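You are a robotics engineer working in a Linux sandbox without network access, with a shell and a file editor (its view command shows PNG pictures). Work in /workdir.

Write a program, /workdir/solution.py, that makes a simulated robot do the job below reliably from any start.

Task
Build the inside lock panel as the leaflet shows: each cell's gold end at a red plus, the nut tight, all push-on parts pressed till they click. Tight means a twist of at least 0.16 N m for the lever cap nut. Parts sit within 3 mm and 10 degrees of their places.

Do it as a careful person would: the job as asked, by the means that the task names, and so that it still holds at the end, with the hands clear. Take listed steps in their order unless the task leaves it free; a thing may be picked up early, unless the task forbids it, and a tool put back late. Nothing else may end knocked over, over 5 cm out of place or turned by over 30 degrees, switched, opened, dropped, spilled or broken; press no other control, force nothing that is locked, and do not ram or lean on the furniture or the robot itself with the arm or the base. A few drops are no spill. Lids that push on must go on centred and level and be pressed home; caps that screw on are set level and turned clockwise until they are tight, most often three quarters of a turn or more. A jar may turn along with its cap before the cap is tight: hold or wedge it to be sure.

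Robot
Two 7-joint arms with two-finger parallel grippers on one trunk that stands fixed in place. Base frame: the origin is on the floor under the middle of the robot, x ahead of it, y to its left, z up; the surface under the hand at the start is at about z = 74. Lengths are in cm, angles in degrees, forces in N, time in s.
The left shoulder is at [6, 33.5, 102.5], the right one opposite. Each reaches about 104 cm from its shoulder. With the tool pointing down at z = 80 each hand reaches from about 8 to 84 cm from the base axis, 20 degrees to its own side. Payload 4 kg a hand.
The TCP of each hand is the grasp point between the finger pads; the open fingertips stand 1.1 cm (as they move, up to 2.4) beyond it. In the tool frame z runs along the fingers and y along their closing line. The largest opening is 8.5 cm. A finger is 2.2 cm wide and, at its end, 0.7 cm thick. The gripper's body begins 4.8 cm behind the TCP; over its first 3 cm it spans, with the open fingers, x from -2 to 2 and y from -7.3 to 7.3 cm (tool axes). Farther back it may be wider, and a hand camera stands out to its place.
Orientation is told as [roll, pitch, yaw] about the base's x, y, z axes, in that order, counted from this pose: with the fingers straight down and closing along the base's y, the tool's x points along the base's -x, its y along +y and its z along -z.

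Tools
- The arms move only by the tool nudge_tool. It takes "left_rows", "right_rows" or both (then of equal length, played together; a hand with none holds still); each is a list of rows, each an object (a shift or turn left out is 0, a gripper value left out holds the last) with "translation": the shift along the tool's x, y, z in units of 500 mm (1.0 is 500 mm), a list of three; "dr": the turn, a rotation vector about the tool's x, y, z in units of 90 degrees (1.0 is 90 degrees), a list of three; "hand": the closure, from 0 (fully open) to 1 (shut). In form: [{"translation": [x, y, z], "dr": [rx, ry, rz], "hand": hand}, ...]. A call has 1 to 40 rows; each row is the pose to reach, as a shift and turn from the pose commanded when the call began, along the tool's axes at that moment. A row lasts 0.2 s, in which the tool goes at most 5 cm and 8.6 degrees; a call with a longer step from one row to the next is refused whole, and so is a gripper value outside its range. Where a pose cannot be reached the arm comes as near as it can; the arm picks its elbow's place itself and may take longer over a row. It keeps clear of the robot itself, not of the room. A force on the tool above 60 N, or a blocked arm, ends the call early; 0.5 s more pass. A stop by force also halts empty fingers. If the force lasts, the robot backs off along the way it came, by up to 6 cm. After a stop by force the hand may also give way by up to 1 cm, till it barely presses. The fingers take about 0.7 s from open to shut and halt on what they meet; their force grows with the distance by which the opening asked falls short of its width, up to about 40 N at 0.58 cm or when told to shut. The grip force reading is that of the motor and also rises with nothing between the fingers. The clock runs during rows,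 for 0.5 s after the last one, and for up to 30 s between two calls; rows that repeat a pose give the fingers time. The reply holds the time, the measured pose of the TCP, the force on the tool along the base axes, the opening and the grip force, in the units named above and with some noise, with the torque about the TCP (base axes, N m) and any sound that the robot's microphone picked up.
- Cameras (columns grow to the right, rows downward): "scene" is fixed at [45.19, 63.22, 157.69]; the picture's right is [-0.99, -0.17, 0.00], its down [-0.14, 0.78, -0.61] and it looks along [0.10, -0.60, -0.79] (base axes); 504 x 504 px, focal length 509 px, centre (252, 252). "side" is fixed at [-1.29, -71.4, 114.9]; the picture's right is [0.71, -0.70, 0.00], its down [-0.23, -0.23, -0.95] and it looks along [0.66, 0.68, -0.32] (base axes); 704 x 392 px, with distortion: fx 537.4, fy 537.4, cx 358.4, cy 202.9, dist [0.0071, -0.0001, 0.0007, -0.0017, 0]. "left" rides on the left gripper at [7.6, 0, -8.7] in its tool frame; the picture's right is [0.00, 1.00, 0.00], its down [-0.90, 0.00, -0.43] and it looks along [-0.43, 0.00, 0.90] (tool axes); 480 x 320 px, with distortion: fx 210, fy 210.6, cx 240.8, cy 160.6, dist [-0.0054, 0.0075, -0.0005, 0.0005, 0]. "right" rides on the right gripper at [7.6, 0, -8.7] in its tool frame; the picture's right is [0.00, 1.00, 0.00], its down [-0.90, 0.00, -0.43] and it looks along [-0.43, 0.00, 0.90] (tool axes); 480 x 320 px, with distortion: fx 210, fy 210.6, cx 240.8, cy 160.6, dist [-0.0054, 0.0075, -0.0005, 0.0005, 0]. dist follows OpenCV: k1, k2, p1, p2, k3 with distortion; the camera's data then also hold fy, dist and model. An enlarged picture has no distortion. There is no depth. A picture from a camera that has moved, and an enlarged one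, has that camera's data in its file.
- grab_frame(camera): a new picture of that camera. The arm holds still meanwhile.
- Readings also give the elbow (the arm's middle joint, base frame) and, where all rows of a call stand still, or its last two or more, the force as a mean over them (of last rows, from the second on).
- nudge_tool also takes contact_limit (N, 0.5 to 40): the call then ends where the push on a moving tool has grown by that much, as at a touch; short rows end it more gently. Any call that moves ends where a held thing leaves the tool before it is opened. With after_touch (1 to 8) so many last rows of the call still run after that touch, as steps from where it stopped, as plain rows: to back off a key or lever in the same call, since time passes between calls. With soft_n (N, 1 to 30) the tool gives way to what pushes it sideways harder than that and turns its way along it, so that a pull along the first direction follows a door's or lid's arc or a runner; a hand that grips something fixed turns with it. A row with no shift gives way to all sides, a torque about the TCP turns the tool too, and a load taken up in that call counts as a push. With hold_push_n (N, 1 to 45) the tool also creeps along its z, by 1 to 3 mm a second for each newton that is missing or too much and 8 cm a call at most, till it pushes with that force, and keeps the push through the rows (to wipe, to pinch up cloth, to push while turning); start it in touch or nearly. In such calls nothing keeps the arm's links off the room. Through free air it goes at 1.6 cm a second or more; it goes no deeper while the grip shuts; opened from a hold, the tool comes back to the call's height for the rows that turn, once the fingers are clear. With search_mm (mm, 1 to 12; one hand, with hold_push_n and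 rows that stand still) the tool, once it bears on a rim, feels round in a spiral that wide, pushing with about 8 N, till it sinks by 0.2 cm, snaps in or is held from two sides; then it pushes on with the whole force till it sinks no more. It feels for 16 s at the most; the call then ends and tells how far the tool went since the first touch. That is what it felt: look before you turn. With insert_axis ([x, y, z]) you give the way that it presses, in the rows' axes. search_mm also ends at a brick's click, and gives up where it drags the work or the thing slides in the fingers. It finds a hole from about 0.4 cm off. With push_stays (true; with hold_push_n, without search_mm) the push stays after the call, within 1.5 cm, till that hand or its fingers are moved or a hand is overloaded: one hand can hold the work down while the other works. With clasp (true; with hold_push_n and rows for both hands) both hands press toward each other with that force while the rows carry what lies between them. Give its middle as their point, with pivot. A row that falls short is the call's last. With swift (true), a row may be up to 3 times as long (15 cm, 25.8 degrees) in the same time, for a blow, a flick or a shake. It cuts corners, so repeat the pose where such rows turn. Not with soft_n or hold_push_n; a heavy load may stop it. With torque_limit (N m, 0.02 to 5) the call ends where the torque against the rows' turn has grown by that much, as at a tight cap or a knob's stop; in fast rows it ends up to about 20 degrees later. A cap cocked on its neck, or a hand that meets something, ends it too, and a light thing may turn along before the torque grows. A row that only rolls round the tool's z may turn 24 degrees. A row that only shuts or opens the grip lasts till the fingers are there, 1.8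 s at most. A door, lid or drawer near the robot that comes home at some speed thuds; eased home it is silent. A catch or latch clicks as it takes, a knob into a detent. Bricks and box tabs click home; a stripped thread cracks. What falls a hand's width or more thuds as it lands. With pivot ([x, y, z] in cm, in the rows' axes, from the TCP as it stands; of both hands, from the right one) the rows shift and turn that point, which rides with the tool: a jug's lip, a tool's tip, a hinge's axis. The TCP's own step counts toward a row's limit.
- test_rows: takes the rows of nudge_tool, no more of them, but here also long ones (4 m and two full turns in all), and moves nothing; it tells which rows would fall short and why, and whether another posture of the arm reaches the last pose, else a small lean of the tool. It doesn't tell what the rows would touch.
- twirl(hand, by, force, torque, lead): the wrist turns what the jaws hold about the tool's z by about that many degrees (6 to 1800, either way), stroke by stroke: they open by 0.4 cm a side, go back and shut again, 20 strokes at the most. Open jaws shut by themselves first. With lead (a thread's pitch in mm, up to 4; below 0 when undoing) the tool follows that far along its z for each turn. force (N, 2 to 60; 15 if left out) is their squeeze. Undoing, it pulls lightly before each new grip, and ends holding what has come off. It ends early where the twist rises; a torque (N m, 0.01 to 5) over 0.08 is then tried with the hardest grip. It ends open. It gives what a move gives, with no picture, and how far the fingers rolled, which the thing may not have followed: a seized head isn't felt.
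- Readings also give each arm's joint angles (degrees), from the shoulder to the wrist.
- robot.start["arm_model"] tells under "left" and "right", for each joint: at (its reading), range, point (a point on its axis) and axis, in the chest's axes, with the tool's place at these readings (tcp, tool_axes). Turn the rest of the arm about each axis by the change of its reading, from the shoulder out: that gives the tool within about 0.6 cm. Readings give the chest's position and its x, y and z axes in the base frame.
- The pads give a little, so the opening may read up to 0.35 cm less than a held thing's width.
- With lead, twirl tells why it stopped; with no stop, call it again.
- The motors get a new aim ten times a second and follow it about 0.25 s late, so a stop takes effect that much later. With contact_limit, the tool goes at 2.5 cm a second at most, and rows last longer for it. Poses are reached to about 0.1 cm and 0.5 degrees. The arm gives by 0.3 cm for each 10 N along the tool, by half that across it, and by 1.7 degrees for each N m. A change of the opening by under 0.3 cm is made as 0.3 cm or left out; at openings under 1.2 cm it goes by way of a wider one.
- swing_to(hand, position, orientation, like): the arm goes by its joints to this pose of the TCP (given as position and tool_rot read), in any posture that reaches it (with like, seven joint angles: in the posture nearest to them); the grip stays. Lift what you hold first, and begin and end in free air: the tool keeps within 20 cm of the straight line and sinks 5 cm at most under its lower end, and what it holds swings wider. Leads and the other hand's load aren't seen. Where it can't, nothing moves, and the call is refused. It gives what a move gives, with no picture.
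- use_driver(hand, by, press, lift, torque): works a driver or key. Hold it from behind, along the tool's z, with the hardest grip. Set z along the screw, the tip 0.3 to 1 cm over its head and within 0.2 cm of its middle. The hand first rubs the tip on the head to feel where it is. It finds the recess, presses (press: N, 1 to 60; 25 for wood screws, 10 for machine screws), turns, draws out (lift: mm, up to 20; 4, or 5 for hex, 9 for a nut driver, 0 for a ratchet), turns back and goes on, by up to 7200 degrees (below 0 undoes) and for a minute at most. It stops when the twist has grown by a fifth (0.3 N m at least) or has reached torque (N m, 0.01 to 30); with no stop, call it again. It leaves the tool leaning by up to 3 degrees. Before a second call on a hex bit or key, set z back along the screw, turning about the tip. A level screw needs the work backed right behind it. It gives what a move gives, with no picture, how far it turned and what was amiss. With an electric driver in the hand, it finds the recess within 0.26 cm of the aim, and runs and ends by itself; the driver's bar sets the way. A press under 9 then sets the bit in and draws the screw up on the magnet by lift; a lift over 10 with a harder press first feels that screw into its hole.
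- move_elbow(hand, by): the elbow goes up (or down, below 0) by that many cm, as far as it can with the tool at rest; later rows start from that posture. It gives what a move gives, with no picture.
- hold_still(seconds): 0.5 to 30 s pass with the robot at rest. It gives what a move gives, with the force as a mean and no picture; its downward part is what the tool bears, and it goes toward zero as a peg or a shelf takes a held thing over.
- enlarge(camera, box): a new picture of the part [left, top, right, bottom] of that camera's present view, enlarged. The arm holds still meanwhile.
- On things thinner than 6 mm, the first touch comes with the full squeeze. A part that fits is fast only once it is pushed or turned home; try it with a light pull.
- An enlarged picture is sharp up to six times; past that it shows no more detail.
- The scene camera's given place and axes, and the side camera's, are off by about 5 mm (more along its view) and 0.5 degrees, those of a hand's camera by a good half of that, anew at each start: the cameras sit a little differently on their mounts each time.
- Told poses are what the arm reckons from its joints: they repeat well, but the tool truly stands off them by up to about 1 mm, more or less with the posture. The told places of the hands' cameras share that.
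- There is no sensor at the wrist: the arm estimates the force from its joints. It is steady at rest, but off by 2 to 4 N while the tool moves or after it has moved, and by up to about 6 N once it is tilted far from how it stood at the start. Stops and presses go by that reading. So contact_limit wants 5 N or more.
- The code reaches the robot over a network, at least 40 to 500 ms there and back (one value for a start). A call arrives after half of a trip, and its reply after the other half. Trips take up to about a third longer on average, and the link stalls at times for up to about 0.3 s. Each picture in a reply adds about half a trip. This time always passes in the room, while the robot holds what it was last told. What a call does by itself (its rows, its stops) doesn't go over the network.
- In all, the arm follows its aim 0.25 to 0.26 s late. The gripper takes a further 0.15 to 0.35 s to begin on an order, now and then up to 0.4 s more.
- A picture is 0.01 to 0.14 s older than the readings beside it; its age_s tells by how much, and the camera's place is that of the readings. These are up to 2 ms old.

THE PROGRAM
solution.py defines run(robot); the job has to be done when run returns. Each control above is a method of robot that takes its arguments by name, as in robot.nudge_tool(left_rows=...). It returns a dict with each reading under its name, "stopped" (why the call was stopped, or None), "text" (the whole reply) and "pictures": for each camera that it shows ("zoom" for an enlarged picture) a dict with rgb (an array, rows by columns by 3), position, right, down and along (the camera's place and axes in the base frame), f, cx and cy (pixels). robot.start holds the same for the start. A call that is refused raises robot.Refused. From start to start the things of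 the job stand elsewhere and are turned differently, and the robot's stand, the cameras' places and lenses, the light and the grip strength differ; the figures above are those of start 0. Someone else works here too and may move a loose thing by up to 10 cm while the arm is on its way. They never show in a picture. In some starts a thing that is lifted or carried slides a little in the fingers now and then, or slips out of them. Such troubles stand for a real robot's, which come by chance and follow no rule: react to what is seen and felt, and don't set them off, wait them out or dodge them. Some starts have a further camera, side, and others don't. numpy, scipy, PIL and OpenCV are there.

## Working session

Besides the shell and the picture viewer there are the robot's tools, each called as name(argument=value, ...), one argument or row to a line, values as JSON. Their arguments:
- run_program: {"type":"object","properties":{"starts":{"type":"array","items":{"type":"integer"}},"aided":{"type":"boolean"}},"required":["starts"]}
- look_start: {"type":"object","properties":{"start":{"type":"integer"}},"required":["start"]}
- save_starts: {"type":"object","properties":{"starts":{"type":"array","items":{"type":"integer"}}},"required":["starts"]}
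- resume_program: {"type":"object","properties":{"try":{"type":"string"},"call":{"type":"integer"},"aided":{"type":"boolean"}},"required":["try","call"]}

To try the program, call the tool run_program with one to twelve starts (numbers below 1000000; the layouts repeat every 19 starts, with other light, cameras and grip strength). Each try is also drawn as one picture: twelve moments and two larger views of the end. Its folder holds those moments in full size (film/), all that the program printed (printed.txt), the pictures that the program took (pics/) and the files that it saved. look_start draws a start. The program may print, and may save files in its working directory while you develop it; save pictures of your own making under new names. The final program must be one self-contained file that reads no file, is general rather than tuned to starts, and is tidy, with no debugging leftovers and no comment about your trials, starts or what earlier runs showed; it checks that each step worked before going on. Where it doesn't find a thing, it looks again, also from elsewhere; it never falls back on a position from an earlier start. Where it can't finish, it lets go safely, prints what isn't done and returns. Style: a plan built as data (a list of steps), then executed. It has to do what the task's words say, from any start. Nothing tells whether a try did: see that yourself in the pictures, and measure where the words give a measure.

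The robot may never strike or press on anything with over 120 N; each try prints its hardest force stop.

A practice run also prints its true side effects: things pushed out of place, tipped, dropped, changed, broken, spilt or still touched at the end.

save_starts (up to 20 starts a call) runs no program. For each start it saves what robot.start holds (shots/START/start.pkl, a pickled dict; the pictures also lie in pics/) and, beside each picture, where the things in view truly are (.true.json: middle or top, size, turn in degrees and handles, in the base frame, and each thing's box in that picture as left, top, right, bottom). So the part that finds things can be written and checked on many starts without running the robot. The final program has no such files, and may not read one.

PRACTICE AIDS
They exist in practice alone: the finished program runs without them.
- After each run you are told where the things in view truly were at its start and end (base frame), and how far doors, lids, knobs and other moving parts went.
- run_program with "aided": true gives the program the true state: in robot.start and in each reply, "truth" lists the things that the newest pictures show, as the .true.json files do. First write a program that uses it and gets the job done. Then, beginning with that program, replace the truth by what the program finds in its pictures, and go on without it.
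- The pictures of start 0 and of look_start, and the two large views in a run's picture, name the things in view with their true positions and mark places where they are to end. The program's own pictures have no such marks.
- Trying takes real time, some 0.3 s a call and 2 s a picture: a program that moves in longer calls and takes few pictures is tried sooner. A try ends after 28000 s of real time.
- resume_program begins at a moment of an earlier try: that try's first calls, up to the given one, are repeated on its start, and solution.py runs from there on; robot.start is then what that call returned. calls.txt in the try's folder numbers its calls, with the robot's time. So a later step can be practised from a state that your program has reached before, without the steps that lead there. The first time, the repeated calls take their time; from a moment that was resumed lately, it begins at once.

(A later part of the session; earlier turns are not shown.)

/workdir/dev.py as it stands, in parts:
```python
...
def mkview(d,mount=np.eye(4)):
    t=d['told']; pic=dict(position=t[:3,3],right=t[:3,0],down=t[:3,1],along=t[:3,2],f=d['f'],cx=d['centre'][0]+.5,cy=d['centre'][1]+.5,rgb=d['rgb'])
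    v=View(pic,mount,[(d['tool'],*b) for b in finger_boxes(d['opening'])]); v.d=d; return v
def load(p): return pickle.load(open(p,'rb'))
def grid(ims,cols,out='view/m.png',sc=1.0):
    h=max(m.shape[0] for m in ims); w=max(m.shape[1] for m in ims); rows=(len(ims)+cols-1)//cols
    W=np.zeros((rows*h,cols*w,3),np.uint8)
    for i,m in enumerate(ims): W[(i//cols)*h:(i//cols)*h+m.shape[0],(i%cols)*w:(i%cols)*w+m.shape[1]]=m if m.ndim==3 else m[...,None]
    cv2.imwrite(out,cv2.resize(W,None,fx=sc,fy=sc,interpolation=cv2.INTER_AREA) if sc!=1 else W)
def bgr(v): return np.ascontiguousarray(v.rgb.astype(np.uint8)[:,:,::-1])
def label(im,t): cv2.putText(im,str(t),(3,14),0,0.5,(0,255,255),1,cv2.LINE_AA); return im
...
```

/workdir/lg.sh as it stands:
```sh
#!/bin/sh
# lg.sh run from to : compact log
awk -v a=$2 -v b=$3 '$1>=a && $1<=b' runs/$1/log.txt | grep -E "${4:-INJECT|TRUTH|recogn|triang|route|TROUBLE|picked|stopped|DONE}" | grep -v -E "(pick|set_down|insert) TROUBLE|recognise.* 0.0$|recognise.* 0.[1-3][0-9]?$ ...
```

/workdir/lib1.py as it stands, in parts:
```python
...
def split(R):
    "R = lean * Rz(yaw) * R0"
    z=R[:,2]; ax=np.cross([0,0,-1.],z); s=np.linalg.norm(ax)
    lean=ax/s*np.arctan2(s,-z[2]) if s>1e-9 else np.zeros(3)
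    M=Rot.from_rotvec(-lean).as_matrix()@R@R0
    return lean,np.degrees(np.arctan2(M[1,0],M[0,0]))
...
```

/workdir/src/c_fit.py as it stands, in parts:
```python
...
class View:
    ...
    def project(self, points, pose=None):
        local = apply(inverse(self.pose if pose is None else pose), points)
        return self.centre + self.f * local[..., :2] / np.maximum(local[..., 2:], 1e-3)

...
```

```bash
cd /workdir && cat > tv.py <<'E'
# tv.py run:n,n ... : pictures with true tilt of the nearest thing
exec(open('dev.py').read()); ims=[]
for arg in sys.argv[1:]:
    run,sel=arg.split(':'); d=load(f'runs/{run}/data.pkl')
    for v in d['views']:
        if str(v['n']) in sel.split(','):
            w=mkview(v,v['mount']); ts=v['truth'] or []
            t=min(ts,key=lambda t:np.linalg.norm(w.project(np.array(t['centre']))-(240,160))) if ts else dict(name='',tilt='')
            ims.append(label(bgr(w)[20:300,80:400].copy(),f"{v['n']} {t['name'][-6:]} {t['tilt']}"))
grid(ims,7,sc=0.62)
E
./lg.sh 029_start18 680 1370 "recogn|triang|TROUBLE|confirm|INJ" | head -44 | tr '\n' ';'; echo; echo; ./lg.sh 029_start7 1297 1520 "recogn|triang|TROUBLE" | tr '\n' ';'; ./py tv.py 029_start0:1130,1177,1207,1272,1302,1331,1359,1388,1417
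```

```text
 684.0 confirm #363 [-0. 0.01 0.] 0.96; 720.7 rec lens #383 [-16.4 -7.26 -0.] 0.97; 722.3 tri [-16.39 -7.25 -0.] 0.93; 736.1 confirm #389 [-0.01 -0.02 0.] 0.0; 736.1 confirm TROUBLE the lens is not where it was seen; 753.4 rec lens #396 [-16.36 -7.26 -0.] 1.0; 753.4 rec lens on its side #396 [-16.61 -7.84 0.69] 0.55; 753.4 rec lens upside down #396 [-16.35 -7.24 1.3] 0.74; 755.3 tri [-16.37 -7.25 -0.] 0.93; 755.3 tri [-16.58 -7.79 0.69] 0.58; 755.3 tri [-16.35 -7.24 1.3] 0.67; 768.6 confirm #402 [-0.05 -0.04 0.] 0.0; 768.6 confirm TROUBLE the lens is not where it was seen; 785.0 rec lens #409 [-16.4 -7.24 -0.] 0.97; 785.0 rec lens on its side #409 [-16.63 -7.8 0.69] 0.62; 785.0 rec lens upside down #409 [-16.39 -7.21 1.3] 0.72; 786.9 tri [-16.4 -7.23 -0.] 0.95; 786.9 tri [-16.59 -7.8 0.69] 0.55; 786.9 tri [-16.39 -7.21 1.3] 0.74; 802.0 confirm #415 [0.01 -0.07 0.] 0.0; 802.0 confirm TROUBLE the lens is not where it was seen; 820.3 rec lens #422 [-16.4 -7.25 -0.] 1.0; 820.3 rec lens on its side #422 [-16.58 -7.85 0.69] 0.62; 820.3 rec lens upside down #422 [-16.39 -7.23 1.3] 0.75; 822.2 tri [-16.39 -7.25 -0.] 0.93; 822.2 tri [-16.58 -7.82 0.69] 0.54; 822.2 tri [-16.38 -7.22 1.3] 0.71; 839.4 confirm #428 [0.02 -0.04 0.] 0.0; 839.4 confirm TROUBLE the lens is not where it was seen; 859.8 rec lens #435 [-16.42 -7.27 -0.] 0.99; 859.8 rec lens on its side #435 [-16.66 -7.84 0.69] 0.61; 859.8 rec lens upside down #435 [-16.4 -7.24 1.3] 0.72; 861.6 tri [-16.41 -7.26 -0.] 0.93; 861.6 tri [-16.61 -7.82 0.69] 0.53; 861.6 tri [-16.38 -7.21 1.3] 0.72; 874.6 confirm #441 [-0.05 -0.01 0.] 0.93; 879.1 confirm #445 [-0.02 -0.04 0.] 0.9; 892.4 INJECT DROP lens -62 9; 917.6 rec lens on its side #465 [-8.9 -2.2 0.69] 0.52; 917.6 rec lens upside down #465 [-9.06 -2.83 1.3] 0.97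; 919.5 tri [-8.92 -2.2 0.69] 0.43; 919.5 tri [-9.05 -2.82 1.3] 0.97; 931.2 confirm #470 [0.02 0.02 0.] 1.0; 936.6 confirm #475 [-0.01 0.02 0.] 0.99;

 1309.2 rec button on its side #646 [-13.85 -3.5 1.11] 0.46; 1309.2 rec button upside down #646 [-14.37 -3.11 1.61] 0.42; 1384.1 rec button on its side #688 [-14.12 -2.43 1.11] 0.45; 1384.1 rec button upside down #688 [-14.45 -3.15 1.61] 0.4; 1405.8 find TROUBLE the button was not found; 1408.9 rec button on its side #704 [-14.65 -4. 1.11] 0.4; 1408.9 rec button upside down #704 [-14.37 -3.07 1.61] 0.48; 1411.4 tri [-14.4 -3.1 1.61] 0.38; 1475.0 rec button on its side #734 [14.33 10.96 1.11] 0.56; 1477.5 tri [14.23 10.96 1.11] 0.58; 1513.7 rec button on its side #753 [13.07 10.46 1.11] 0.77; 1516.2 tri [13.08 10.47 1.11] 0.75;
```

View /workdir/view/m.png

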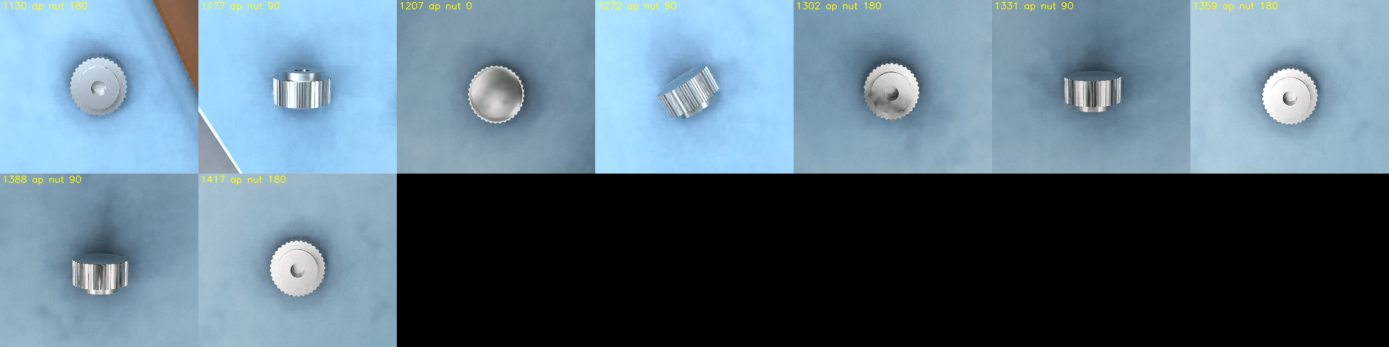

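```bash
cd /workdir; ls; wc -l src/*; cat src/a_geometry.py src/b_parts.py
```

```text
ba0.py
ba1.py
c7.py
cal.pkl
cand0.py
ch0.py
chv.py
col0.py
collect.py
debug.py
dev.py
dims.py
ed.py
exp.py
fal0.py
fr0.py
harness.py
ins0.py
lay0.py
lg.sh
lib0.py
lib1.py
mk.sh
mont.py
nut0.py
pan.json
pan0.py
pan1.py
parts0.py
pics
pr.sh
py
rec0.py
rt0.py
runs
shapes0.py
shots
show_truth.py
sm.py
solution.py
src
src_bak_025
start0
sv0.py
sw0.py
t_fit.py
tmp_dbg.py
tri.py
tv.py
view
vw.py
  132 src/a_geometry.py
  137 src/b_parts.py
  204 src/c_fit.py
  193 src/d_arm.py
  206 src/e_chart.py
  118 src/f_route.py
  385 src/g_work.py
   50 src/h_plan.py
 1425 total
"""Build the inside lock panel: radio module, cells, cover, trim rings, controls, lever and nut.

Lengths are in cm, angles in degrees, forces in N. A pose is a 4 x 4 matrix.
"""
import itertools
import math
from dataclasses import dataclass, field

import cv2
import numpy as np
from scipy.spatial.transform import Rotation

X, Y, Z = np.eye(3)


class Trouble(Exception):
    """A step did not work."""


# ---------------------------------------------------------------- geometry

def turn(axis, degrees):
    T = np.eye(4)
    T[:3, :3] = Rotation.from_rotvec(np.asarray(axis, float) * degrees, degrees=True).as_matrix()
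    return T


def shift(x=0.0, y=0.0, z=0.0):
    T = np.eye(4)
    T[:3, 3] = x, y, z
    return T


def twist(v):
    """The pose of a shift v[:3] and a rotation vector v[3:]."""
    return shift(*v[:3]) @ turn(v[3:], 1.0)


def inverse(T):
    out = np.eye(4)
    out[:3, :3] = T[:3, :3].T
    out[:3, 3] = -T[:3, :3].T @ T[:3, 3]
    return out


def about(point, T):
    """The motion T, with its turn made about the point."""
    return shift(*point) @ T @ shift(*-point)


def apply(T, points):
    return np.asarray(points, float) @ T[:3, :3].T + T[:3, 3]


def rotvec(T):
    return Rotation.from_matrix(T[:3, :3]).as_rotvec(degrees=True)


def angle(a, b):
    return np.degrees(np.arctan2(np.linalg.norm(np.cross(a, b)), np.dot(a, b)))


def heading(v):
    return np.degrees(np.arctan2(v[1], v[0]))


def wrap(degrees):
    return (degrees + 180.0) % 360.0 - 180.0


def distance(A, B):
    return float(np.linalg.norm(A[:3, 3] - B[:3, 3]))


def turn_between(A, B):
    return float(np.linalg.norm(rotvec(inverse(A) @ B)))


def circle(r, z, x=0.0, y=0.0, n=36):
    a = np.arange(n) * 2 * np.pi / n
    return np.stack([x + r * np.cos(a), y + r * np.sin(a), np.full(n, z)], 1)


def rectangle(half_x, half_y, z, x=0.0, y=0.0):
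    return np.array([(x + i * half_x, y + j * half_y, z) for i, j in ((1, -1), (1, 1), (-1, 1), (-1, -1))])


def cross_mark(long, short, z, x, y):
    arm = np.array([(long, -short, 0.0), (long, short, 0.0), (short, short, 0.0)])
    return np.vstack([apply(shift(x, y, z) @ turn(Z, a), arm) for a in (0, 90, 180, 270)])


def lathe(*profile, x=0.0, y=0.0):
    """The corners of a round solid with the given (radius, height) profile."""
    return np.vstack([circle(r, z, x, y) for r, z in profile])


def stack(*loops):
    return np.vstack(loops)


def lattice(low, high, step):
    """Points that fill a box."""
    return np.array(list(itertools.product(*(np.linspace(a, b, math.ceil((b - a) / step) + 1) for a, b in zip(low, high)))))


@dataclass
class Shape:
    """What a camera sees of a thing: outlines of convex solids, and flat anticlockwise marks. The hull has no clear edges."""
    solids: list = field(default_factory=list)
    marks: list = field(default_factory=list)
    hull: list = field(default_factory=list)

    @property
    def corners(self):
        return np.vstack(self.solids + self.marks + self.hull)

    @property
    def box(self):
        return self.corners.min(0), self.corners.max(0)

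    @property
    def middle(self):
        return np.mean(self.box, axis=0)

    @property
    def size(self):
        return np.ptp(self.corners, axis=0).max()

    def laid(self, T):
        """The pose T, shifted so that the shape touches the ground with its middle over the origin."""
        return shift(*-apply(T, self.middle)[:2], -apply(T, self.corners)[:, 2].min()) @ T


# ---------------------------------------------------------------- the panel and its parts
# The panel's frame lies on the table under the middle of the shell, with y toward the lamp.
# A part's frame lies under its middle as it is fitted; a cell's lies on its axis, with x toward the gold end.

TABLE_HEIGHT, LOOSE_HEIGHT = 74.0, 2.8
SOCKET, BAY, SPINDLE, BLADE, PIN, LAMP = -5.8, -9.6, 1.2, 6.8, 11.6, 15.1
SLOTS = [-14.64 + 1.81 * i for i in range(4)]
SIGN_X, SIGN_Z = 1.3, 1.87
FRONT = turn(X, 90)
LYING = turn(X, -90)

# Boxes (low, high) that enclose the finished panel on its board.
PANEL_BLOCKS = [((-5.6, -19.1, 0), (5.6, 19.1, 0.9)), ((-4.7, -18.0, 0), (4.7, 18.0, 2.2)),
                ((-3.6, -16.9, 0), (3.6, 16.9, 4.9)), ((-1.7, -0.5, 0), (1.7, 13.0, 8.2))]
BAY_LEDGE = rectangle(2.886, 6.465, 3.17, y=BAY)


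def panel_shape(polarity):
    """The panel's clear marks, with each slot's plus on the given side of x."""
    marks = [circle(0.24, 3.57, x, y) for x in (-2.6, 2.6) for y in (-2.0, 15.8)]
    marks += [rectangle(0.43, 0.125, 4.8, y=BLADE), circle(0.22, 4.8, y=PIN), circle(0.3, 3.83, y=LAMP)]
    for side, y in zip(polarity, SLOTS):
        marks += [cross_mark(0.55, 0.15, SIGN_Z, side * SIGN_X, y), rectangle(0.125, 0.45, SIGN_Z, -side * SIGN_X, y)]
    return Shape(marks=marks)


@dataclass(eq=False)
class Kind:
    """A kind of thing.

    probes: points on it, by the colour that they have.
    period: the turn about z after which it looks the same, 0 if it is round.
    grip: how it is held for fitting: its width there, the fingertips' height, and the fingers' turn from closing along y.
    rests: the poses in which it lies on the table, each with the (turn, width) pairs that the fingers can take it by.
    sure: the share of its edges that a picture must confirm.
    tipped: for a part that has fallen over, the pose that a hand rolls it to before it lets go.
    fallen: the kinds that it is when it has fallen over.
    """
    name: str
    shape: Shape
    probes: dict
    period: int
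    grip: tuple = ()
    rests: list = field(default_factory=lambda: [(np.eye(4), [])])
    sure: float = 0.58
    tipped: np.ndarray = None
    fallen: list = field(default_factory=list)

    def ways_to_lie(self, step, rests=None):
        """Its rests, or the first few, with its middle over the origin and turned in steps of so many degrees."""
        centred = [shift(*-apply(rest, self.shape.middle)[:2]) @ rest for rest, _ in self.rests[:rests]]
        return [turn(Z, yaw) @ rest for rest in centred for yaw in np.arange(0, self.period or 1, step)]

    def looks(self):
        """The poses to recognise it by."""
        return self.ways_to_lie(min(15, 60 / self.shape.size), 1)

    def twins(self, T):
        """The poses that can't be told from T."""
        return [T @ turn(Z, yaw) for yaw in range(0, 360, self.period or 20)]


def upright(*sides):
    return [(np.eye(4), list(sides))]


def ring(name, outer, inner):
    shape = Shape(marks=[circle(outer - 0.05, 0.8), circle(inner, 0.8)])
    return Kind(name, shape, {}, 0, (2 * outer, 0.2, 90), upright((0, 2 * outer)), 0.72)


BOARD = Kind("board", Shape(marks=[rectangle(5.5, 19.0, 0.6)]),
             {"brown": [(x, y, 0.8) for x in (-4.9, 4.9) for y in (-17, -14, -4, 0, 4, 14, 17)],
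              "other": rectangle(4.5, 18.3, 0.8), "table": stack(rectangle(4.5, 21.5, 0), rectangle(0, 23, 0))}, 180)
LARGE_RING = ring("large trim ring", 2.35, 1.71)
MEDIUM_RING = ring("medium trim ring", 1.85, 1.31)
SMALL_RING = ring("small trim ring", 1.5, 1.01)
NUT = Kind("lever cap nut", Shape(marks=[circle(1.27, 1.31)]), {}, 0, (2.6, 0.3, 90), upright((0, 2.6)), 0.45)
LENS = Kind("lamp lens", Shape([lathe((0.69, 0), (0.69, 1.1), (0.55, 1.3))], [circle(0.55, 1.3), circle(0.34, 0)[::-1]]),
            {"orange": circle(0.3, 1.0, n=4)}, 0, (1.4, 0.3, 90), upright((0, 1.4)))
BUTTON = Kind("privacy button", Shape([lathe((1.11, 0), (1.11, 1.49), (0.95, 1.6))], [circle(0.51, 1.61), circle(0.3, 0)[::-1]]),
              {"red": circle(0.2, 1.6, n=4)}, 0, (2.3, 0.4, 90), upright((0, 2.3)), 0.5)
TURN_PIECE = Kind(
    "turn piece",
    Shape([lathe((1.37, 0), (1.37, 0.62)), stack(rectangle(1.33, 0.38, 0.7), rectangle(1.33, 0.38, 2.03))],
          [rectangle(1.12, 0.1, 2.11), rectangle(0.48, 0.15, 0)[::-1]]),
    {"other": rectangle(0.3, 0.8, 0.7)}, 180, (0.85, 0.95, 0), upright((0, 2.8), (45, 2.8), (90, 2.8), (135, 2.8)), 0.66)
LEVER = Kind(
    "paddle lever",
    Shape([lathe((1.58, 0), (1.58, 2.32)),
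           stack(rectangle(4.62, 1.17, 1.53, x=-5.62), rectangle(4.62, 1.17, 2.29, x=-5.62)),
           stack(rectangle(0.5, 1.17, 0.08, x=-9.73), rectangle(0.5, 1.17, 1.6, x=-9.73))],
          [rectangle(0.43, 0.43, 2.4)]),
    {"other": [(x, 0, 2.3) for x in (1, -1.5, -3.5, -5.5, -7.5, -9.5)]}, 360, (3.2, 0.5, 0), upright((0, 3.2)))
COVER = Kind(
    "cell bay cover",
    Shape([stack(rectangle(2.89, 6.39, 0), rectangle(2.89, 6.39, 1.19))],
          [rectangle(1.31, 0.09, 1.3, y=side * y) for side in (1, -1) for y in (4.71, 5.11, 5.51)]),
    {"dark": stack(rectangle(2.2, 5.6, 1.3), rectangle(2.2, 2.0, 1.3))}, 180, (5.8, 0.45, 90), upright((90, 5.8)))
MODULE = Kind(
    "radio module",
    Shape([stack(rectangle(1.7, 0.5, 0.02), rectangle(1.7, 0.5, 2.79))],
          [apply(FRONT, rectangle(1.2, 0.61, 0.5, y=1.8))]
          + [apply(FRONT, rectangle(0.1, 0.25, 0.5, x=0.4 * k, y=0.45)) for k in range(-3, 4)]),
    {"blue": [(x, -0.2, z) for x in (-1.45, 1.45) for z in (1.0, 2.5)]}, 360, (1.0, 1.6, 0),
    [(shift(z=0.5) @ LYING @ shift(z=-1.4), [(90, 3.4), (0, 2.8)]), (np.eye(4), [(0, 1.0), (90, 3.4)])])
CELL = Kind(
    "cell", Shape([apply(turn(Y, 90), lathe((0.65, -2.45), (0.7, -2.4), (0.7, 2.4), (0.65, 2.45)))]),
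    {"green": lattice((-2, -0.4, 0.6), (-1.2, 0.4, 0.6), 0.4), "gold": lattice((1.2, -0.4, 0.6), (2, 0.4, 0.6), 0.4)}, 360,
    (1.42, -0.3, 0), [(shift(z=0.71), [(0, 1.42), (90, 5.0)])])


def may_fall(kind, how, turned, width, roll, colour, shape=None):
    """Add a way in which a part may lie after a fall. Rolling it about the table's y brings it nearer to upright."""
    shape = shape or kind.shape
    rest = shape.laid(turned)
    top = apply(inverse(rest), circle(0.45, 0.88 * apply(rest, shape.corners)[:, 2].max(), n=8))
    period = kind.period if turned[2, 2] < -0.99 else 360
    kind.fallen.append(Kind(f"{kind.name} {how}", shape, {colour: top} if colour else {}, period, (), [(rest, [(0, width)])],
                            0.46, shape.laid(turn(Y, roll) @ turned)))


ON_SIDE, ON_TOP = turn(Y, -90), turn(Y, 180)
NUT_SOLIDS = [lathe((1.31, 0.36), (1.31, 1.33), (0.6, 1.41)), lathe((0.92, 0), (0.92, 0.4))]
NUT_UNDERSIDE = [circle(r, z)[::-1] for r, z in ((0.33, 0), (0.92, 0), (1.27, 0.36))]
may_fall(LENS, "on its side", ON_SIDE, 1.4, 75, "orange")
may_fall(LENS, "upside down", ON_TOP, 1.4, 75, "orange")
may_fall(BUTTON, "on its side", ON_SIDE, 2.25, 75, "other")
may_fall(BUTTON, "upside down", ON_TOP, 2.25, 75, "other")
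may_fall(NUT, "on its side", ON_SIDE, 2.6, 75, None, Shape(NUT_SOLIDS, NUT_UNDERSIDE[:1]))
may_fall(NUT, "upside down", ON_TOP, 2.6, 90, None, Shape(marks=NUT_UNDERSIDE, hull=NUT_SOLIDS))
may_fall(TURN_PIECE, "on its side", turn(Y, -122) @ turn(Z, 90), 2.8, 90, "other")
may_fall(TURN_PIECE, "on its end", ON_SIDE, 2.75, 75, "other")
may_fall(MODULE, "on a long edge", turn(Z, 90), 3.4, 90, "blue", Shape(MODULE.shape.solids))
may_fall(MODULE, "on a short edge", turn(X, 90) @ turn(Z, 90), 2.8, 90, "blue", Shape(MODULE.shape.solids))
```

```bash
cd /workdir; cat src/c_fit.py src/d_arm.py
```

```text
# ---------------------------------------------------------------- fitting shapes to pictures

class View:
    """An undistorted picture with its camera, and the boxes (pose, low, high) that hide things in it."""

    def __init__(self, picture, mount, blockers=(), offset=0.0):
        axes = np.stack([picture["right"], picture["down"], picture["along"]], 1)
        self.told = shift(*np.add(picture["position"], offset))
        self.told[:3, :3] = Rotation.from_matrix(axes).as_matrix()
        self.pose = self.told @ mount
        self.f = picture["f"]
        self.centre = np.array([picture["cx"], picture["cy"]]) - 0.5
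        self.rgb = np.ascontiguousarray(picture["rgb"]).astype(np.float32)
        self.soft = cv2.GaussianBlur(self.rgb, (0, 0), 0.9)
        self.blockers = list(blockers)

    @property
    def eye(self):
        return self.pose[:3, 3]

    def project(self, points, pose=None):
        local = apply(inverse(self.pose if pose is None else pose), points)
        return self.centre + self.f * local[..., :2] / np.maximum(local[..., 2:], 1e-3)

    def scale(self, point):
        """Pixels for each cm at this point."""
        return self.f / max(apply(inverse(self.pose), point)[2], 1e-3)

    def colours(self, uv):
        uv = np.asarray(uv, np.float32)
        return cv2.remap(self.soft, uv[..., 0], uv[..., 1], cv2.INTER_LINEAR, borderMode=cv2.BORDER_REPLICATE)

    def shows(self, points, border=3):
        uv = self.project(points)
        seen = np.all((uv >= border) & (uv < np.array(self.rgb.shape[1::-1]) - border - 1), axis=-1)
        for T, low, high in self.blockers:
            eye = apply(inverse(T), self.eye)
            ray = apply(inverse(T), points) - eye
            ray[np.abs(ray) < 1e-9] = 1e-9
            a, b = (np.asarray(low) - eye) / ray, (np.asarray(high) - eye) / ray
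            enter, leave = np.minimum(a, b).max(-1), np.maximum(a, b).min(-1)
            seen &= (enter > leave) | (enter > 1.0) | (leave < 0.0)
        return seen


def along_loop(loop, step):
    """Evenly spaced points on a closed polygon, and its direction at them."""
    edges = np.roll(loop, -1, 0) - loop
    lengths = np.linalg.norm(edges, axis=1) + 1e-9
    ends = np.cumsum(lengths)
    n = max(8, int(ends[-1] / step))
    s = (np.arange(n) + 0.5) * ends[-1] / n
    i = np.searchsorted(ends, s)
    directions = edges[i] / lengths[i, None]
    return loop[i] + directions * (s - ends[i] + lengths[i])[:, None], directions


def edges_of(shape, T, view):
    """The shape's visible edge points: in its own frame, in the picture, and their normals there."""
    step = 5.0 / view.scale(T[:3, 3])
    eye = apply(inverse(T), view.eye)
    hulls, samples = [], []
    for solid in shape.solids:
        uv = view.project(apply(T, solid)).astype(np.float32)
        order = cv2.convexHull(uv, returnPoints=False).ravel()
        hulls.append(uv[order])
        samples.append(along_loop(solid[order], step))
    for i, (points, directions) in enumerate(samples):
        uv = view.project(apply(T, points))
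        outer = np.ones(len(points), bool)
        for hull in hulls[:i] + hulls[i + 1:]:
            side = np.roll(hull, -1, 0) - hull
            to = uv[:, None] - hull
            outer &= np.any(side[:, 0] * to[..., 1] - side[:, 1] * to[..., 0] < 0, axis=1)
        samples[i] = points[outer], directions[outer]
    for mark in shape.marks:
        if angle(np.cross(mark, np.roll(mark, -1, 0)).sum(0), eye - mark[0]) < 80:
            samples.append(along_loop(mark, step))
    points = np.vstack([np.zeros((0, 3))] + [p for p, _ in samples])
    directions = np.vstack([np.zeros((0, 3))] + [d for _, d in samples])
    seen = view.shows(apply(T, points))
    points, directions = points[seen], directions[seen]
    uv = view.project(apply(T, points))
    tangent = view.project(apply(T, points + 0.01 * directions)) - uv
    tangent /= np.linalg.norm(tangent, axis=1, keepdims=True) + 1e-12
    return points, uv, tangent[:, ::-1] * (1, -1)


def match_edges(shape, T, view, reach):
    """For each edge point, the picture's best edge within `reach` pixels along the normal."""
    points, uv, normals = edges_of(shape, T, view)
    if not len(points):
        return points, uv, normals, np.zeros(0), np.zeros(0)
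    s = np.arange(-reach - 1.5, reach + 1.6, 0.5)
    profile = view.colours(uv[:, None] + s[:, None] * normals[:, None])
    slope = np.linalg.norm(profile[:, 4:] - profile[:, :-4], axis=2) / 2
    s = s[2:-2]
    peak = (slope[:, 1:-1] >= slope[:, :-2]) & (slope[:, 1:-1] > slope[:, 2:])
    worth = peak * np.sqrt(slope[:, 1:-1]) * np.exp(-0.5 * (s[1:-1] / (0.8 * reach)) ** 2)
    i, rows = worth.argmax(1) + 1, np.arange(len(points))
    before, top, after = slope[rows, i - 1], slope[rows, i], slope[rows, i + 1]
    offset = s[i] + 0.25 * np.clip((before - after) / np.minimum(before - 2 * top + after, -1e-6), -1, 1)
    weight = peak[rows, i - 1] * np.clip((top - 2.5) / 8.0, 0.0, 1.0)
    return points, uv + offset[:, None] * normals, normals, weight, offset


def confirmed(shape, T, views):
    """For each visible edge point of the shape, whether its picture has an edge there."""
    good = []
    for view in views:
        *_, weight, offset = match_edges(shape, T, view, 3.0)
        good.append((weight > 0.2) & (np.abs(offset) < max(1.2, 0.03 * view.scale(T[:3, 3]))))
    return np.concatenate(good)


def agreement(shape, T, views):
    good = confirmed(shape, T, views)
    return float(good.sum() / max(len(good), 25))


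def adjust(shape, views, arrange, spread, seeds=None):
    """The values v, each near 0 within its spread, for which the poses arrange(v, view) fit the pictures best."""
    spread = np.asarray(spread, float)
    free, v = np.flatnonzero(spread), np.zeros(len(spread))
    for round_, reach in enumerate((6, 6, 4, 3, 2.5, 2.5)):
        normal_matrix = np.diag(1.0 / spread[free] ** 2)
        gradient = -v[free] / spread[free] ** 2
        for i, view in enumerate(views):
            now = arrange(v, view)
            near = seeds[i] if seeds and round_ == 0 else now
            points, found, normals, weight, offset = match_edges(shape, near, view, reach)
            base = view.project(apply(now, points))
            moved = [view.project(apply(arrange(v + 0.01 * np.eye(len(v))[k], view), points)) for k in free]
            J = np.stack([((m - base) * normals).sum(1) / 0.01 for m in moved], 1)
            weight = weight / (1.0 + (offset / (0.45 * reach)) ** 2) ** 2 / 4.0
            normal_matrix += J.T @ (J * weight[:, None])
            gradient += J.T @ (weight * ((found - base) * normals).sum(1))
        v[free] += np.linalg.solve(normal_matrix, gradient)
    return v


def refine(shape, T, views, spread, frame=None, seeds=None):
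    """Fit the pose to the pictures' edges. `spread` is the doubt in the six freedoms of `frame`."""
    frame = shift(*T[:3, 3]) if frame is None else frame
    local = inverse(frame) @ T
    return frame @ twist(adjust(shape, views, lambda v, _: frame @ twist(v) @ local, spread, seeds)) @ local


def calibrate(shape, T, views):
    """From views of a fixed thing: its pose, and how the camera sits off its told place."""
    def arrange(v, view):
        return view.pose @ inverse(view.told @ twist(v[6:])) @ T @ twist(v[:6])

    seeds = [search(shape, [T], view, 1.5)[0] for view in views]
    v = adjust(shape, views, arrange, (1, 1, 1, 0.1, 0.1, 2) + (0.4,) * 6, seeds)
    return T @ twist(v[:6]), twist(v[6:])


def edge_maps(view, shrink):
    """Edge strength for twelve directions, in a shrunken picture."""
    small = cv2.resize(view.soft, None, fx=1 / shrink, fy=1 / shrink, interpolation=cv2.INTER_AREA)
    gx, gy = cv2.Sobel(small, -1, 1, 0) / 8, cv2.Sobel(small, -1, 0, 1) / 8
    size = np.sqrt((gx ** 2 + gy ** 2).sum(2)) + 1e-6
    maps = []
    for a in (np.arange(12) * np.pi / 12).tolist():
        across = np.linalg.norm(gx * math.cos(a) + gy * math.sin(a), axis=2)
        maps.append((across / size) ** 6 * size / (size + 10.0))
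    return np.array(maps)


def direction_bins(normals):
    return np.round(np.arctan2(normals[:, 1], normals[:, 0]) * 12 / np.pi).astype(int) % 12


def slid_sum(maps, uv, reach):
    """The sum of each map at its spot, for all shifts of the spots by up to reach = (columns, rows)."""
    size = 2 * np.asarray(reach) + 1
    total = np.zeros(size[::-1], np.float32)
    for values, corner in zip(maps, np.round(uv).astype(int) - reach):
        low, high = np.maximum(corner, 0), np.minimum(corner + size, values.shape[::-1])
        if np.all(high > low):
            (a, b), (c, d) = low - corner, high - corner
            total[b:d, a:c] += values[low[1]:high[1], low[0]:high[0]]
    return total


def search(shape, guesses, view, span, axes=(X, Y)):
    """Slide each guess by up to `span` along two axes; the poses, best first."""
    maps = edge_maps(view, 2)
    r = int(np.ceil(span * view.scale(guesses[0][:3, 3]) / 2))
    results = []
    for T in guesses:
        points, uv, normals = edges_of(shape, T, view)
        if len(points) < 8:
            results.append((0.0, T))
            continue
        score = slid_sum([maps[b] for b in direction_bins(normals)], uv / 2 - 0.25, (r, r))
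        row, col = np.unravel_index(score.argmax(), score.shape)
        middle = apply(T, points.mean(0))
        J = np.stack([view.project(middle + a * 0.1) - view.project(middle) for a in axes], 1) / 0.1
        step = np.linalg.solve(J, 2 * np.array([col - r, row - r])) @ np.array(axes)
        results.append((score.max() / (len(points) + 20), shift(*step) @ T))
    return [T for _, T in sorted(results, key=lambda result: -result[0])]

# ---------------------------------------------------------------- the arms

DOWN = turn(Y, 180)
EYE = np.array([7.6, 0.0, -8.7])
CAMERA = shift(*EYE) @ turn(Y, -25.5) @ turn(Z, 90)
SIGHT = turn(Y, -10)[:3, 2]
FULL_OPENING = 8.5


def tip_length(opening):
    """How far the fingertips stand beyond the TCP."""
    return float(np.interp(opening, (0, 1.5, 3, 4.5, 6, 7.25, 8.5), (2.39, 2.41, 2.34, 2.16, 1.88, 1.54, 1.09)))


def finger_boxes(opening):
    """Boxes (low, high) in the tool frame that enclose the fingers and their links."""
    tip, gap = tip_length(opening), opening / 2
    right = [((-1.15, gap - 0.03, tip - 3.9), (1.15, gap + 0.8, tip + 0.05)),
             ((-0.85, gap + 0.6, tip - 3.9), (0.85, gap + 1.55, tip - 0.5)),
             ((-2.0, min(gap, 2.0), -9.0), (2.0, 7.3, tip - 3.6))]
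    return right + [((lo[0], -hi[1], lo[2]), (hi[0], -lo[1], hi[2])) for lo, hi in right]


def hand_points(opening):
    """Points in the tool frame that fill the fingers, the camera and the wrist."""
    boxes = finger_boxes(opening) + [((2, -3, -14), (10.5, 3, -6.7)), ((-4.5, -4.5, -27), (4.5, 4.5, -9))]
    return np.vstack([lattice(low, high, min(np.subtract(high, low).min(), 4.5) / 1.5) for low, high in boxes])


def tool_pose(position, yaw, lean=(0.0, 0.0, 0.0)):
    return shift(*position) @ turn(lean, 1.0) @ turn(Z, yaw) @ DOWN


class Link:
    """The robot, and its newest readings."""

    def __init__(self, robot):
        self.robot, self.readings, self.clicked = robot, robot.start, False

    def call(self, control, **arguments):
        try:
            reply = getattr(self.robot, control)(**arguments)
        except self.robot.Refused as refusal:
            raise Trouble(f"{control} was refused: {refusal}") from None
        if "time_s" in reply:
            self.readings = reply
        heard = " ".join(line for line in reply["text"].splitlines() if line.startswith("heard"))
        self.clicked |= "snap" in heard or "click" in heard
        return reply


class Arm:
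    def __init__(self, link, name):
        self.link, self.name = link, name
        self.side = 1 if name == "left" else -1
        start = link.robot.start
        model = start["arm_model"][name]
        shoulder, elbow, wrist = (np.array(model["point"][i]) for i in (1, 3, 5))
        self.shoulder = np.array(start["chest position"]) + shoulder @ np.array(start["chest axes"])
        self.upper, self.fore = np.linalg.norm(elbow - shoulder), np.linalg.norm(wrist - elbow)
        self.hand = np.linalg.norm(model["tcp"] - wrist)
        self.rest = tool_pose((32, self.side * 52, 104), self.side * 110)
        self.mount, self.offset = np.eye(4), np.zeros(3)
        self.load = None

    def reading(self, what):
        return self.link.readings[f"{self.name}_{what}"]

    @property
    def pose(self):
        roll, pitch, yaw = self.reading("tool_rot")
        return shift(*self.offset + self.reading("position")) @ turn(Z, yaw) @ turn(Y, pitch) @ turn(X, roll) @ DOWN

    @property
    def yaw(self):
        return heading((self.pose @ DOWN)[:3, 0])

    @property
    def opening(self):
        return self.reading("grip_width")

    def posture(self, T):
        """The spare reach at this pose, and the joint angles that take it with the elbow up."""
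        z = T[:3, 2]
        line = T[:3, 3] - self.hand * z - self.shoulder
        span = np.linalg.norm(line)
        line /= span
        up = Z - line[2] * line
        ahead = min((span ** 2 + self.upper ** 2 - self.fore ** 2) / (2 * span), self.upper)
        upper = ahead * line + np.sqrt(self.upper ** 2 - ahead ** 2) * up / np.linalg.norm(up)
        fore = (span * line - upper) / self.fore
        hinge = np.array([-line[1], line[0], 0.0]) / np.hypot(line[0], line[1])
        lift = heading((upper[2], np.cross(Z, upper) @ hinge))
        swivel = heading((z @ np.cross(hinge, fore), z @ hinge))
        joints = (-self.side * heading(line), lift, 0.0, angle(upper, fore),
                  self.side * swivel, angle(fore, z), -self.side * heading(fore @ T[:3, :3]))
        return min(self.upper + self.fore - span, span - 27.0), joints

    def arc(self, start, goal):
        """Poses on the way that the joints take from one pose to another."""
        for base, lift, _, elbow, swivel, bend, roll in np.linspace(self.posture(start)[1], self.posture(goal)[1], 25):
            yield (shift(*self.shoulder) @ turn(Z, -self.side * base) @ turn(Y, lift) @ shift(z=self.upper)
                   @ turn(Y, elbow) @ shift(z=self.fore) @ turn(Z, self.side * swivel) @ turn(Y, bend)
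                   @ turn(Z, 180 + self.side * roll) @ shift(z=self.hand))

    def ease(self, T):
        """How well the arm can take this pose: above 0 it can, and 1 is at ease."""
        spare, (*_, swivel, bend, roll) = self.posture(T)
        off_trunk = apply(T, -self.hand * Z)[0] - 20.0
        return min((spare - 1.0) / 5.0, off_trunk / 6.0, (111.0 - bend) / 12.0, (bend - 15.0) / 15.0,
                   (160.0 - max(abs(swivel), abs(roll))) / 30.0, (30.0 + self.side * T[1, 3]) / 12.0, 1.0)

    def raised(self, T, height):
        """The pose lifted to at least this height, and drawn in where that is out of reach."""
        T = shift(z=max(0.0, height - T[2, 3])) @ T
        while self.posture(T)[0] < 0.8 and np.linalg.norm((T[:3, 3] - self.shoulder)[:2]) > 50:
            T = shift(*0.3 * np.cross(self.outward(T[:3, 3]), Z)) @ T
        return T

    def outward(self, point):
        """The axis about which the tool leans to point away from the shoulder."""
        return turn(Z, heading(point - self.shoulder) - 90)[:3, 0]

    def viewpoints(self, target, span, yaws, lean=(0.0, 0.0, 0.0)):
        """Poses within reach from which the camera sees the target `span` away, the most upright first."""
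        for extra in (0, 8, 16, 24, 32):
            for yaw in yaws:
                T = tool_pose((0, 0, 0), yaw, lean + extra * self.outward(target))
                T = shift(*(target - apply(T, EYE + span * SIGHT))) @ T
                if self.ease(T) > 0.15:
                    yield T

    def line(self, goal, step):
        """Poses on the straight way to the goal."""
        start = self.pose
        swing = rotvec(inverse(start) @ goal)
        n = max(1, int(np.ceil(max(distance(start, goal) / step, np.linalg.norm(swing) / 7.0))))
        return [shift(*t * (goal - start)[:3, 3]) @ start @ turn(swing, t) for t in np.arange(1, n + 1) / n]

    def rows(self, poses):
        steps = [inverse(self.pose) @ T for T in poses]
        return [{"translation": (S[:3, 3] / 50).tolist(), "dr": (rotvec(S) / 90).tolist()} for S in steps]

    def nudge(self, rows, **options):
        return self.link.call("nudge_tool", **{f"{self.name}_rows": rows}, **options)

    def move(self, goal, step=3.5, **options):
        """Go straight to the goal; tells why the move was stopped, or None."""
        poses = self.line(goal, max(step, distance(self.pose, goal) / 38))
        return self.nudge(self.rows(poses + poses[-1:]), **options)["stopped"]

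    def settle(self, goal):
        """Take up what is left of the way to the goal."""
        for _ in range(3):
            if distance(self.pose, goal) < 0.03 and turn_between(self.pose, goal) < 0.3:
                return
            if self.move(goal):
                raise Trouble("the hand was stopped on its way")

    def push(self, force, **options):
        return self.nudge([{}] * 6, hold_push_n=force, **options)

    def swing(self, goal, splits=2):
        """Go to the goal by the joints, in halves where the robot finds the whole way too curved."""
        orientation = Rotation.from_matrix((goal @ DOWN)[:3, :3]).as_euler("xyz", degrees=True)
        try:
            return self.link.call("swing_to", hand=self.name, position=(goal[:3, 3] - self.offset).tolist(),
                                  orientation=orientation.tolist(), like=list(map(float, self.posture(goal)[1])))["stopped"]
        except Trouble:
            if not splits:
                raise
        way = list(self.arc(self.pose, goal))
        return self.swing(way[len(way) // 2], splits - 1) or self.swing(goal, splits - 1)

    def grip(self, opening):
        self.nudge([{"hand": float(np.clip(1 - opening / FULL_OPENING, 0, 1))}] * 2)

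    def picture(self, box):
        picture = self.link.call("enlarge", camera=self.name, box=[int(v) for v in box])["pictures"]["zoom"]
        return View(picture, self.mount, [(self.pose, *b) for b in finger_boxes(self.opening)], self.offset)

    def look(self, points, margin=0.8):
        """An enlarged picture that shows these points with a margin round them."""
        full = self.link.robot.start["pictures"][self.name]
        local = apply(inverse(self.pose @ CAMERA), np.atleast_2d(points))
        uv = np.array([full["cx"], full["cy"]]) + full["f"] * local[:, :2] / np.maximum(local[:, 2:], 1.0)
        frame = np.array(full["rgb"].shape[1::-1], float)
        need = np.ptp(uv, axis=0) + 2 * margin * full["f"] / max(local[:, 2].min(), 1.0)
        size = frame * np.clip((need / frame).max(), 1 / 6, 1)
        corner = np.clip((uv.min(0) + uv.max(0) - size) / 2, 0, frame - size)
        return self.picture(np.round([*corner, *(corner + size)]))
```

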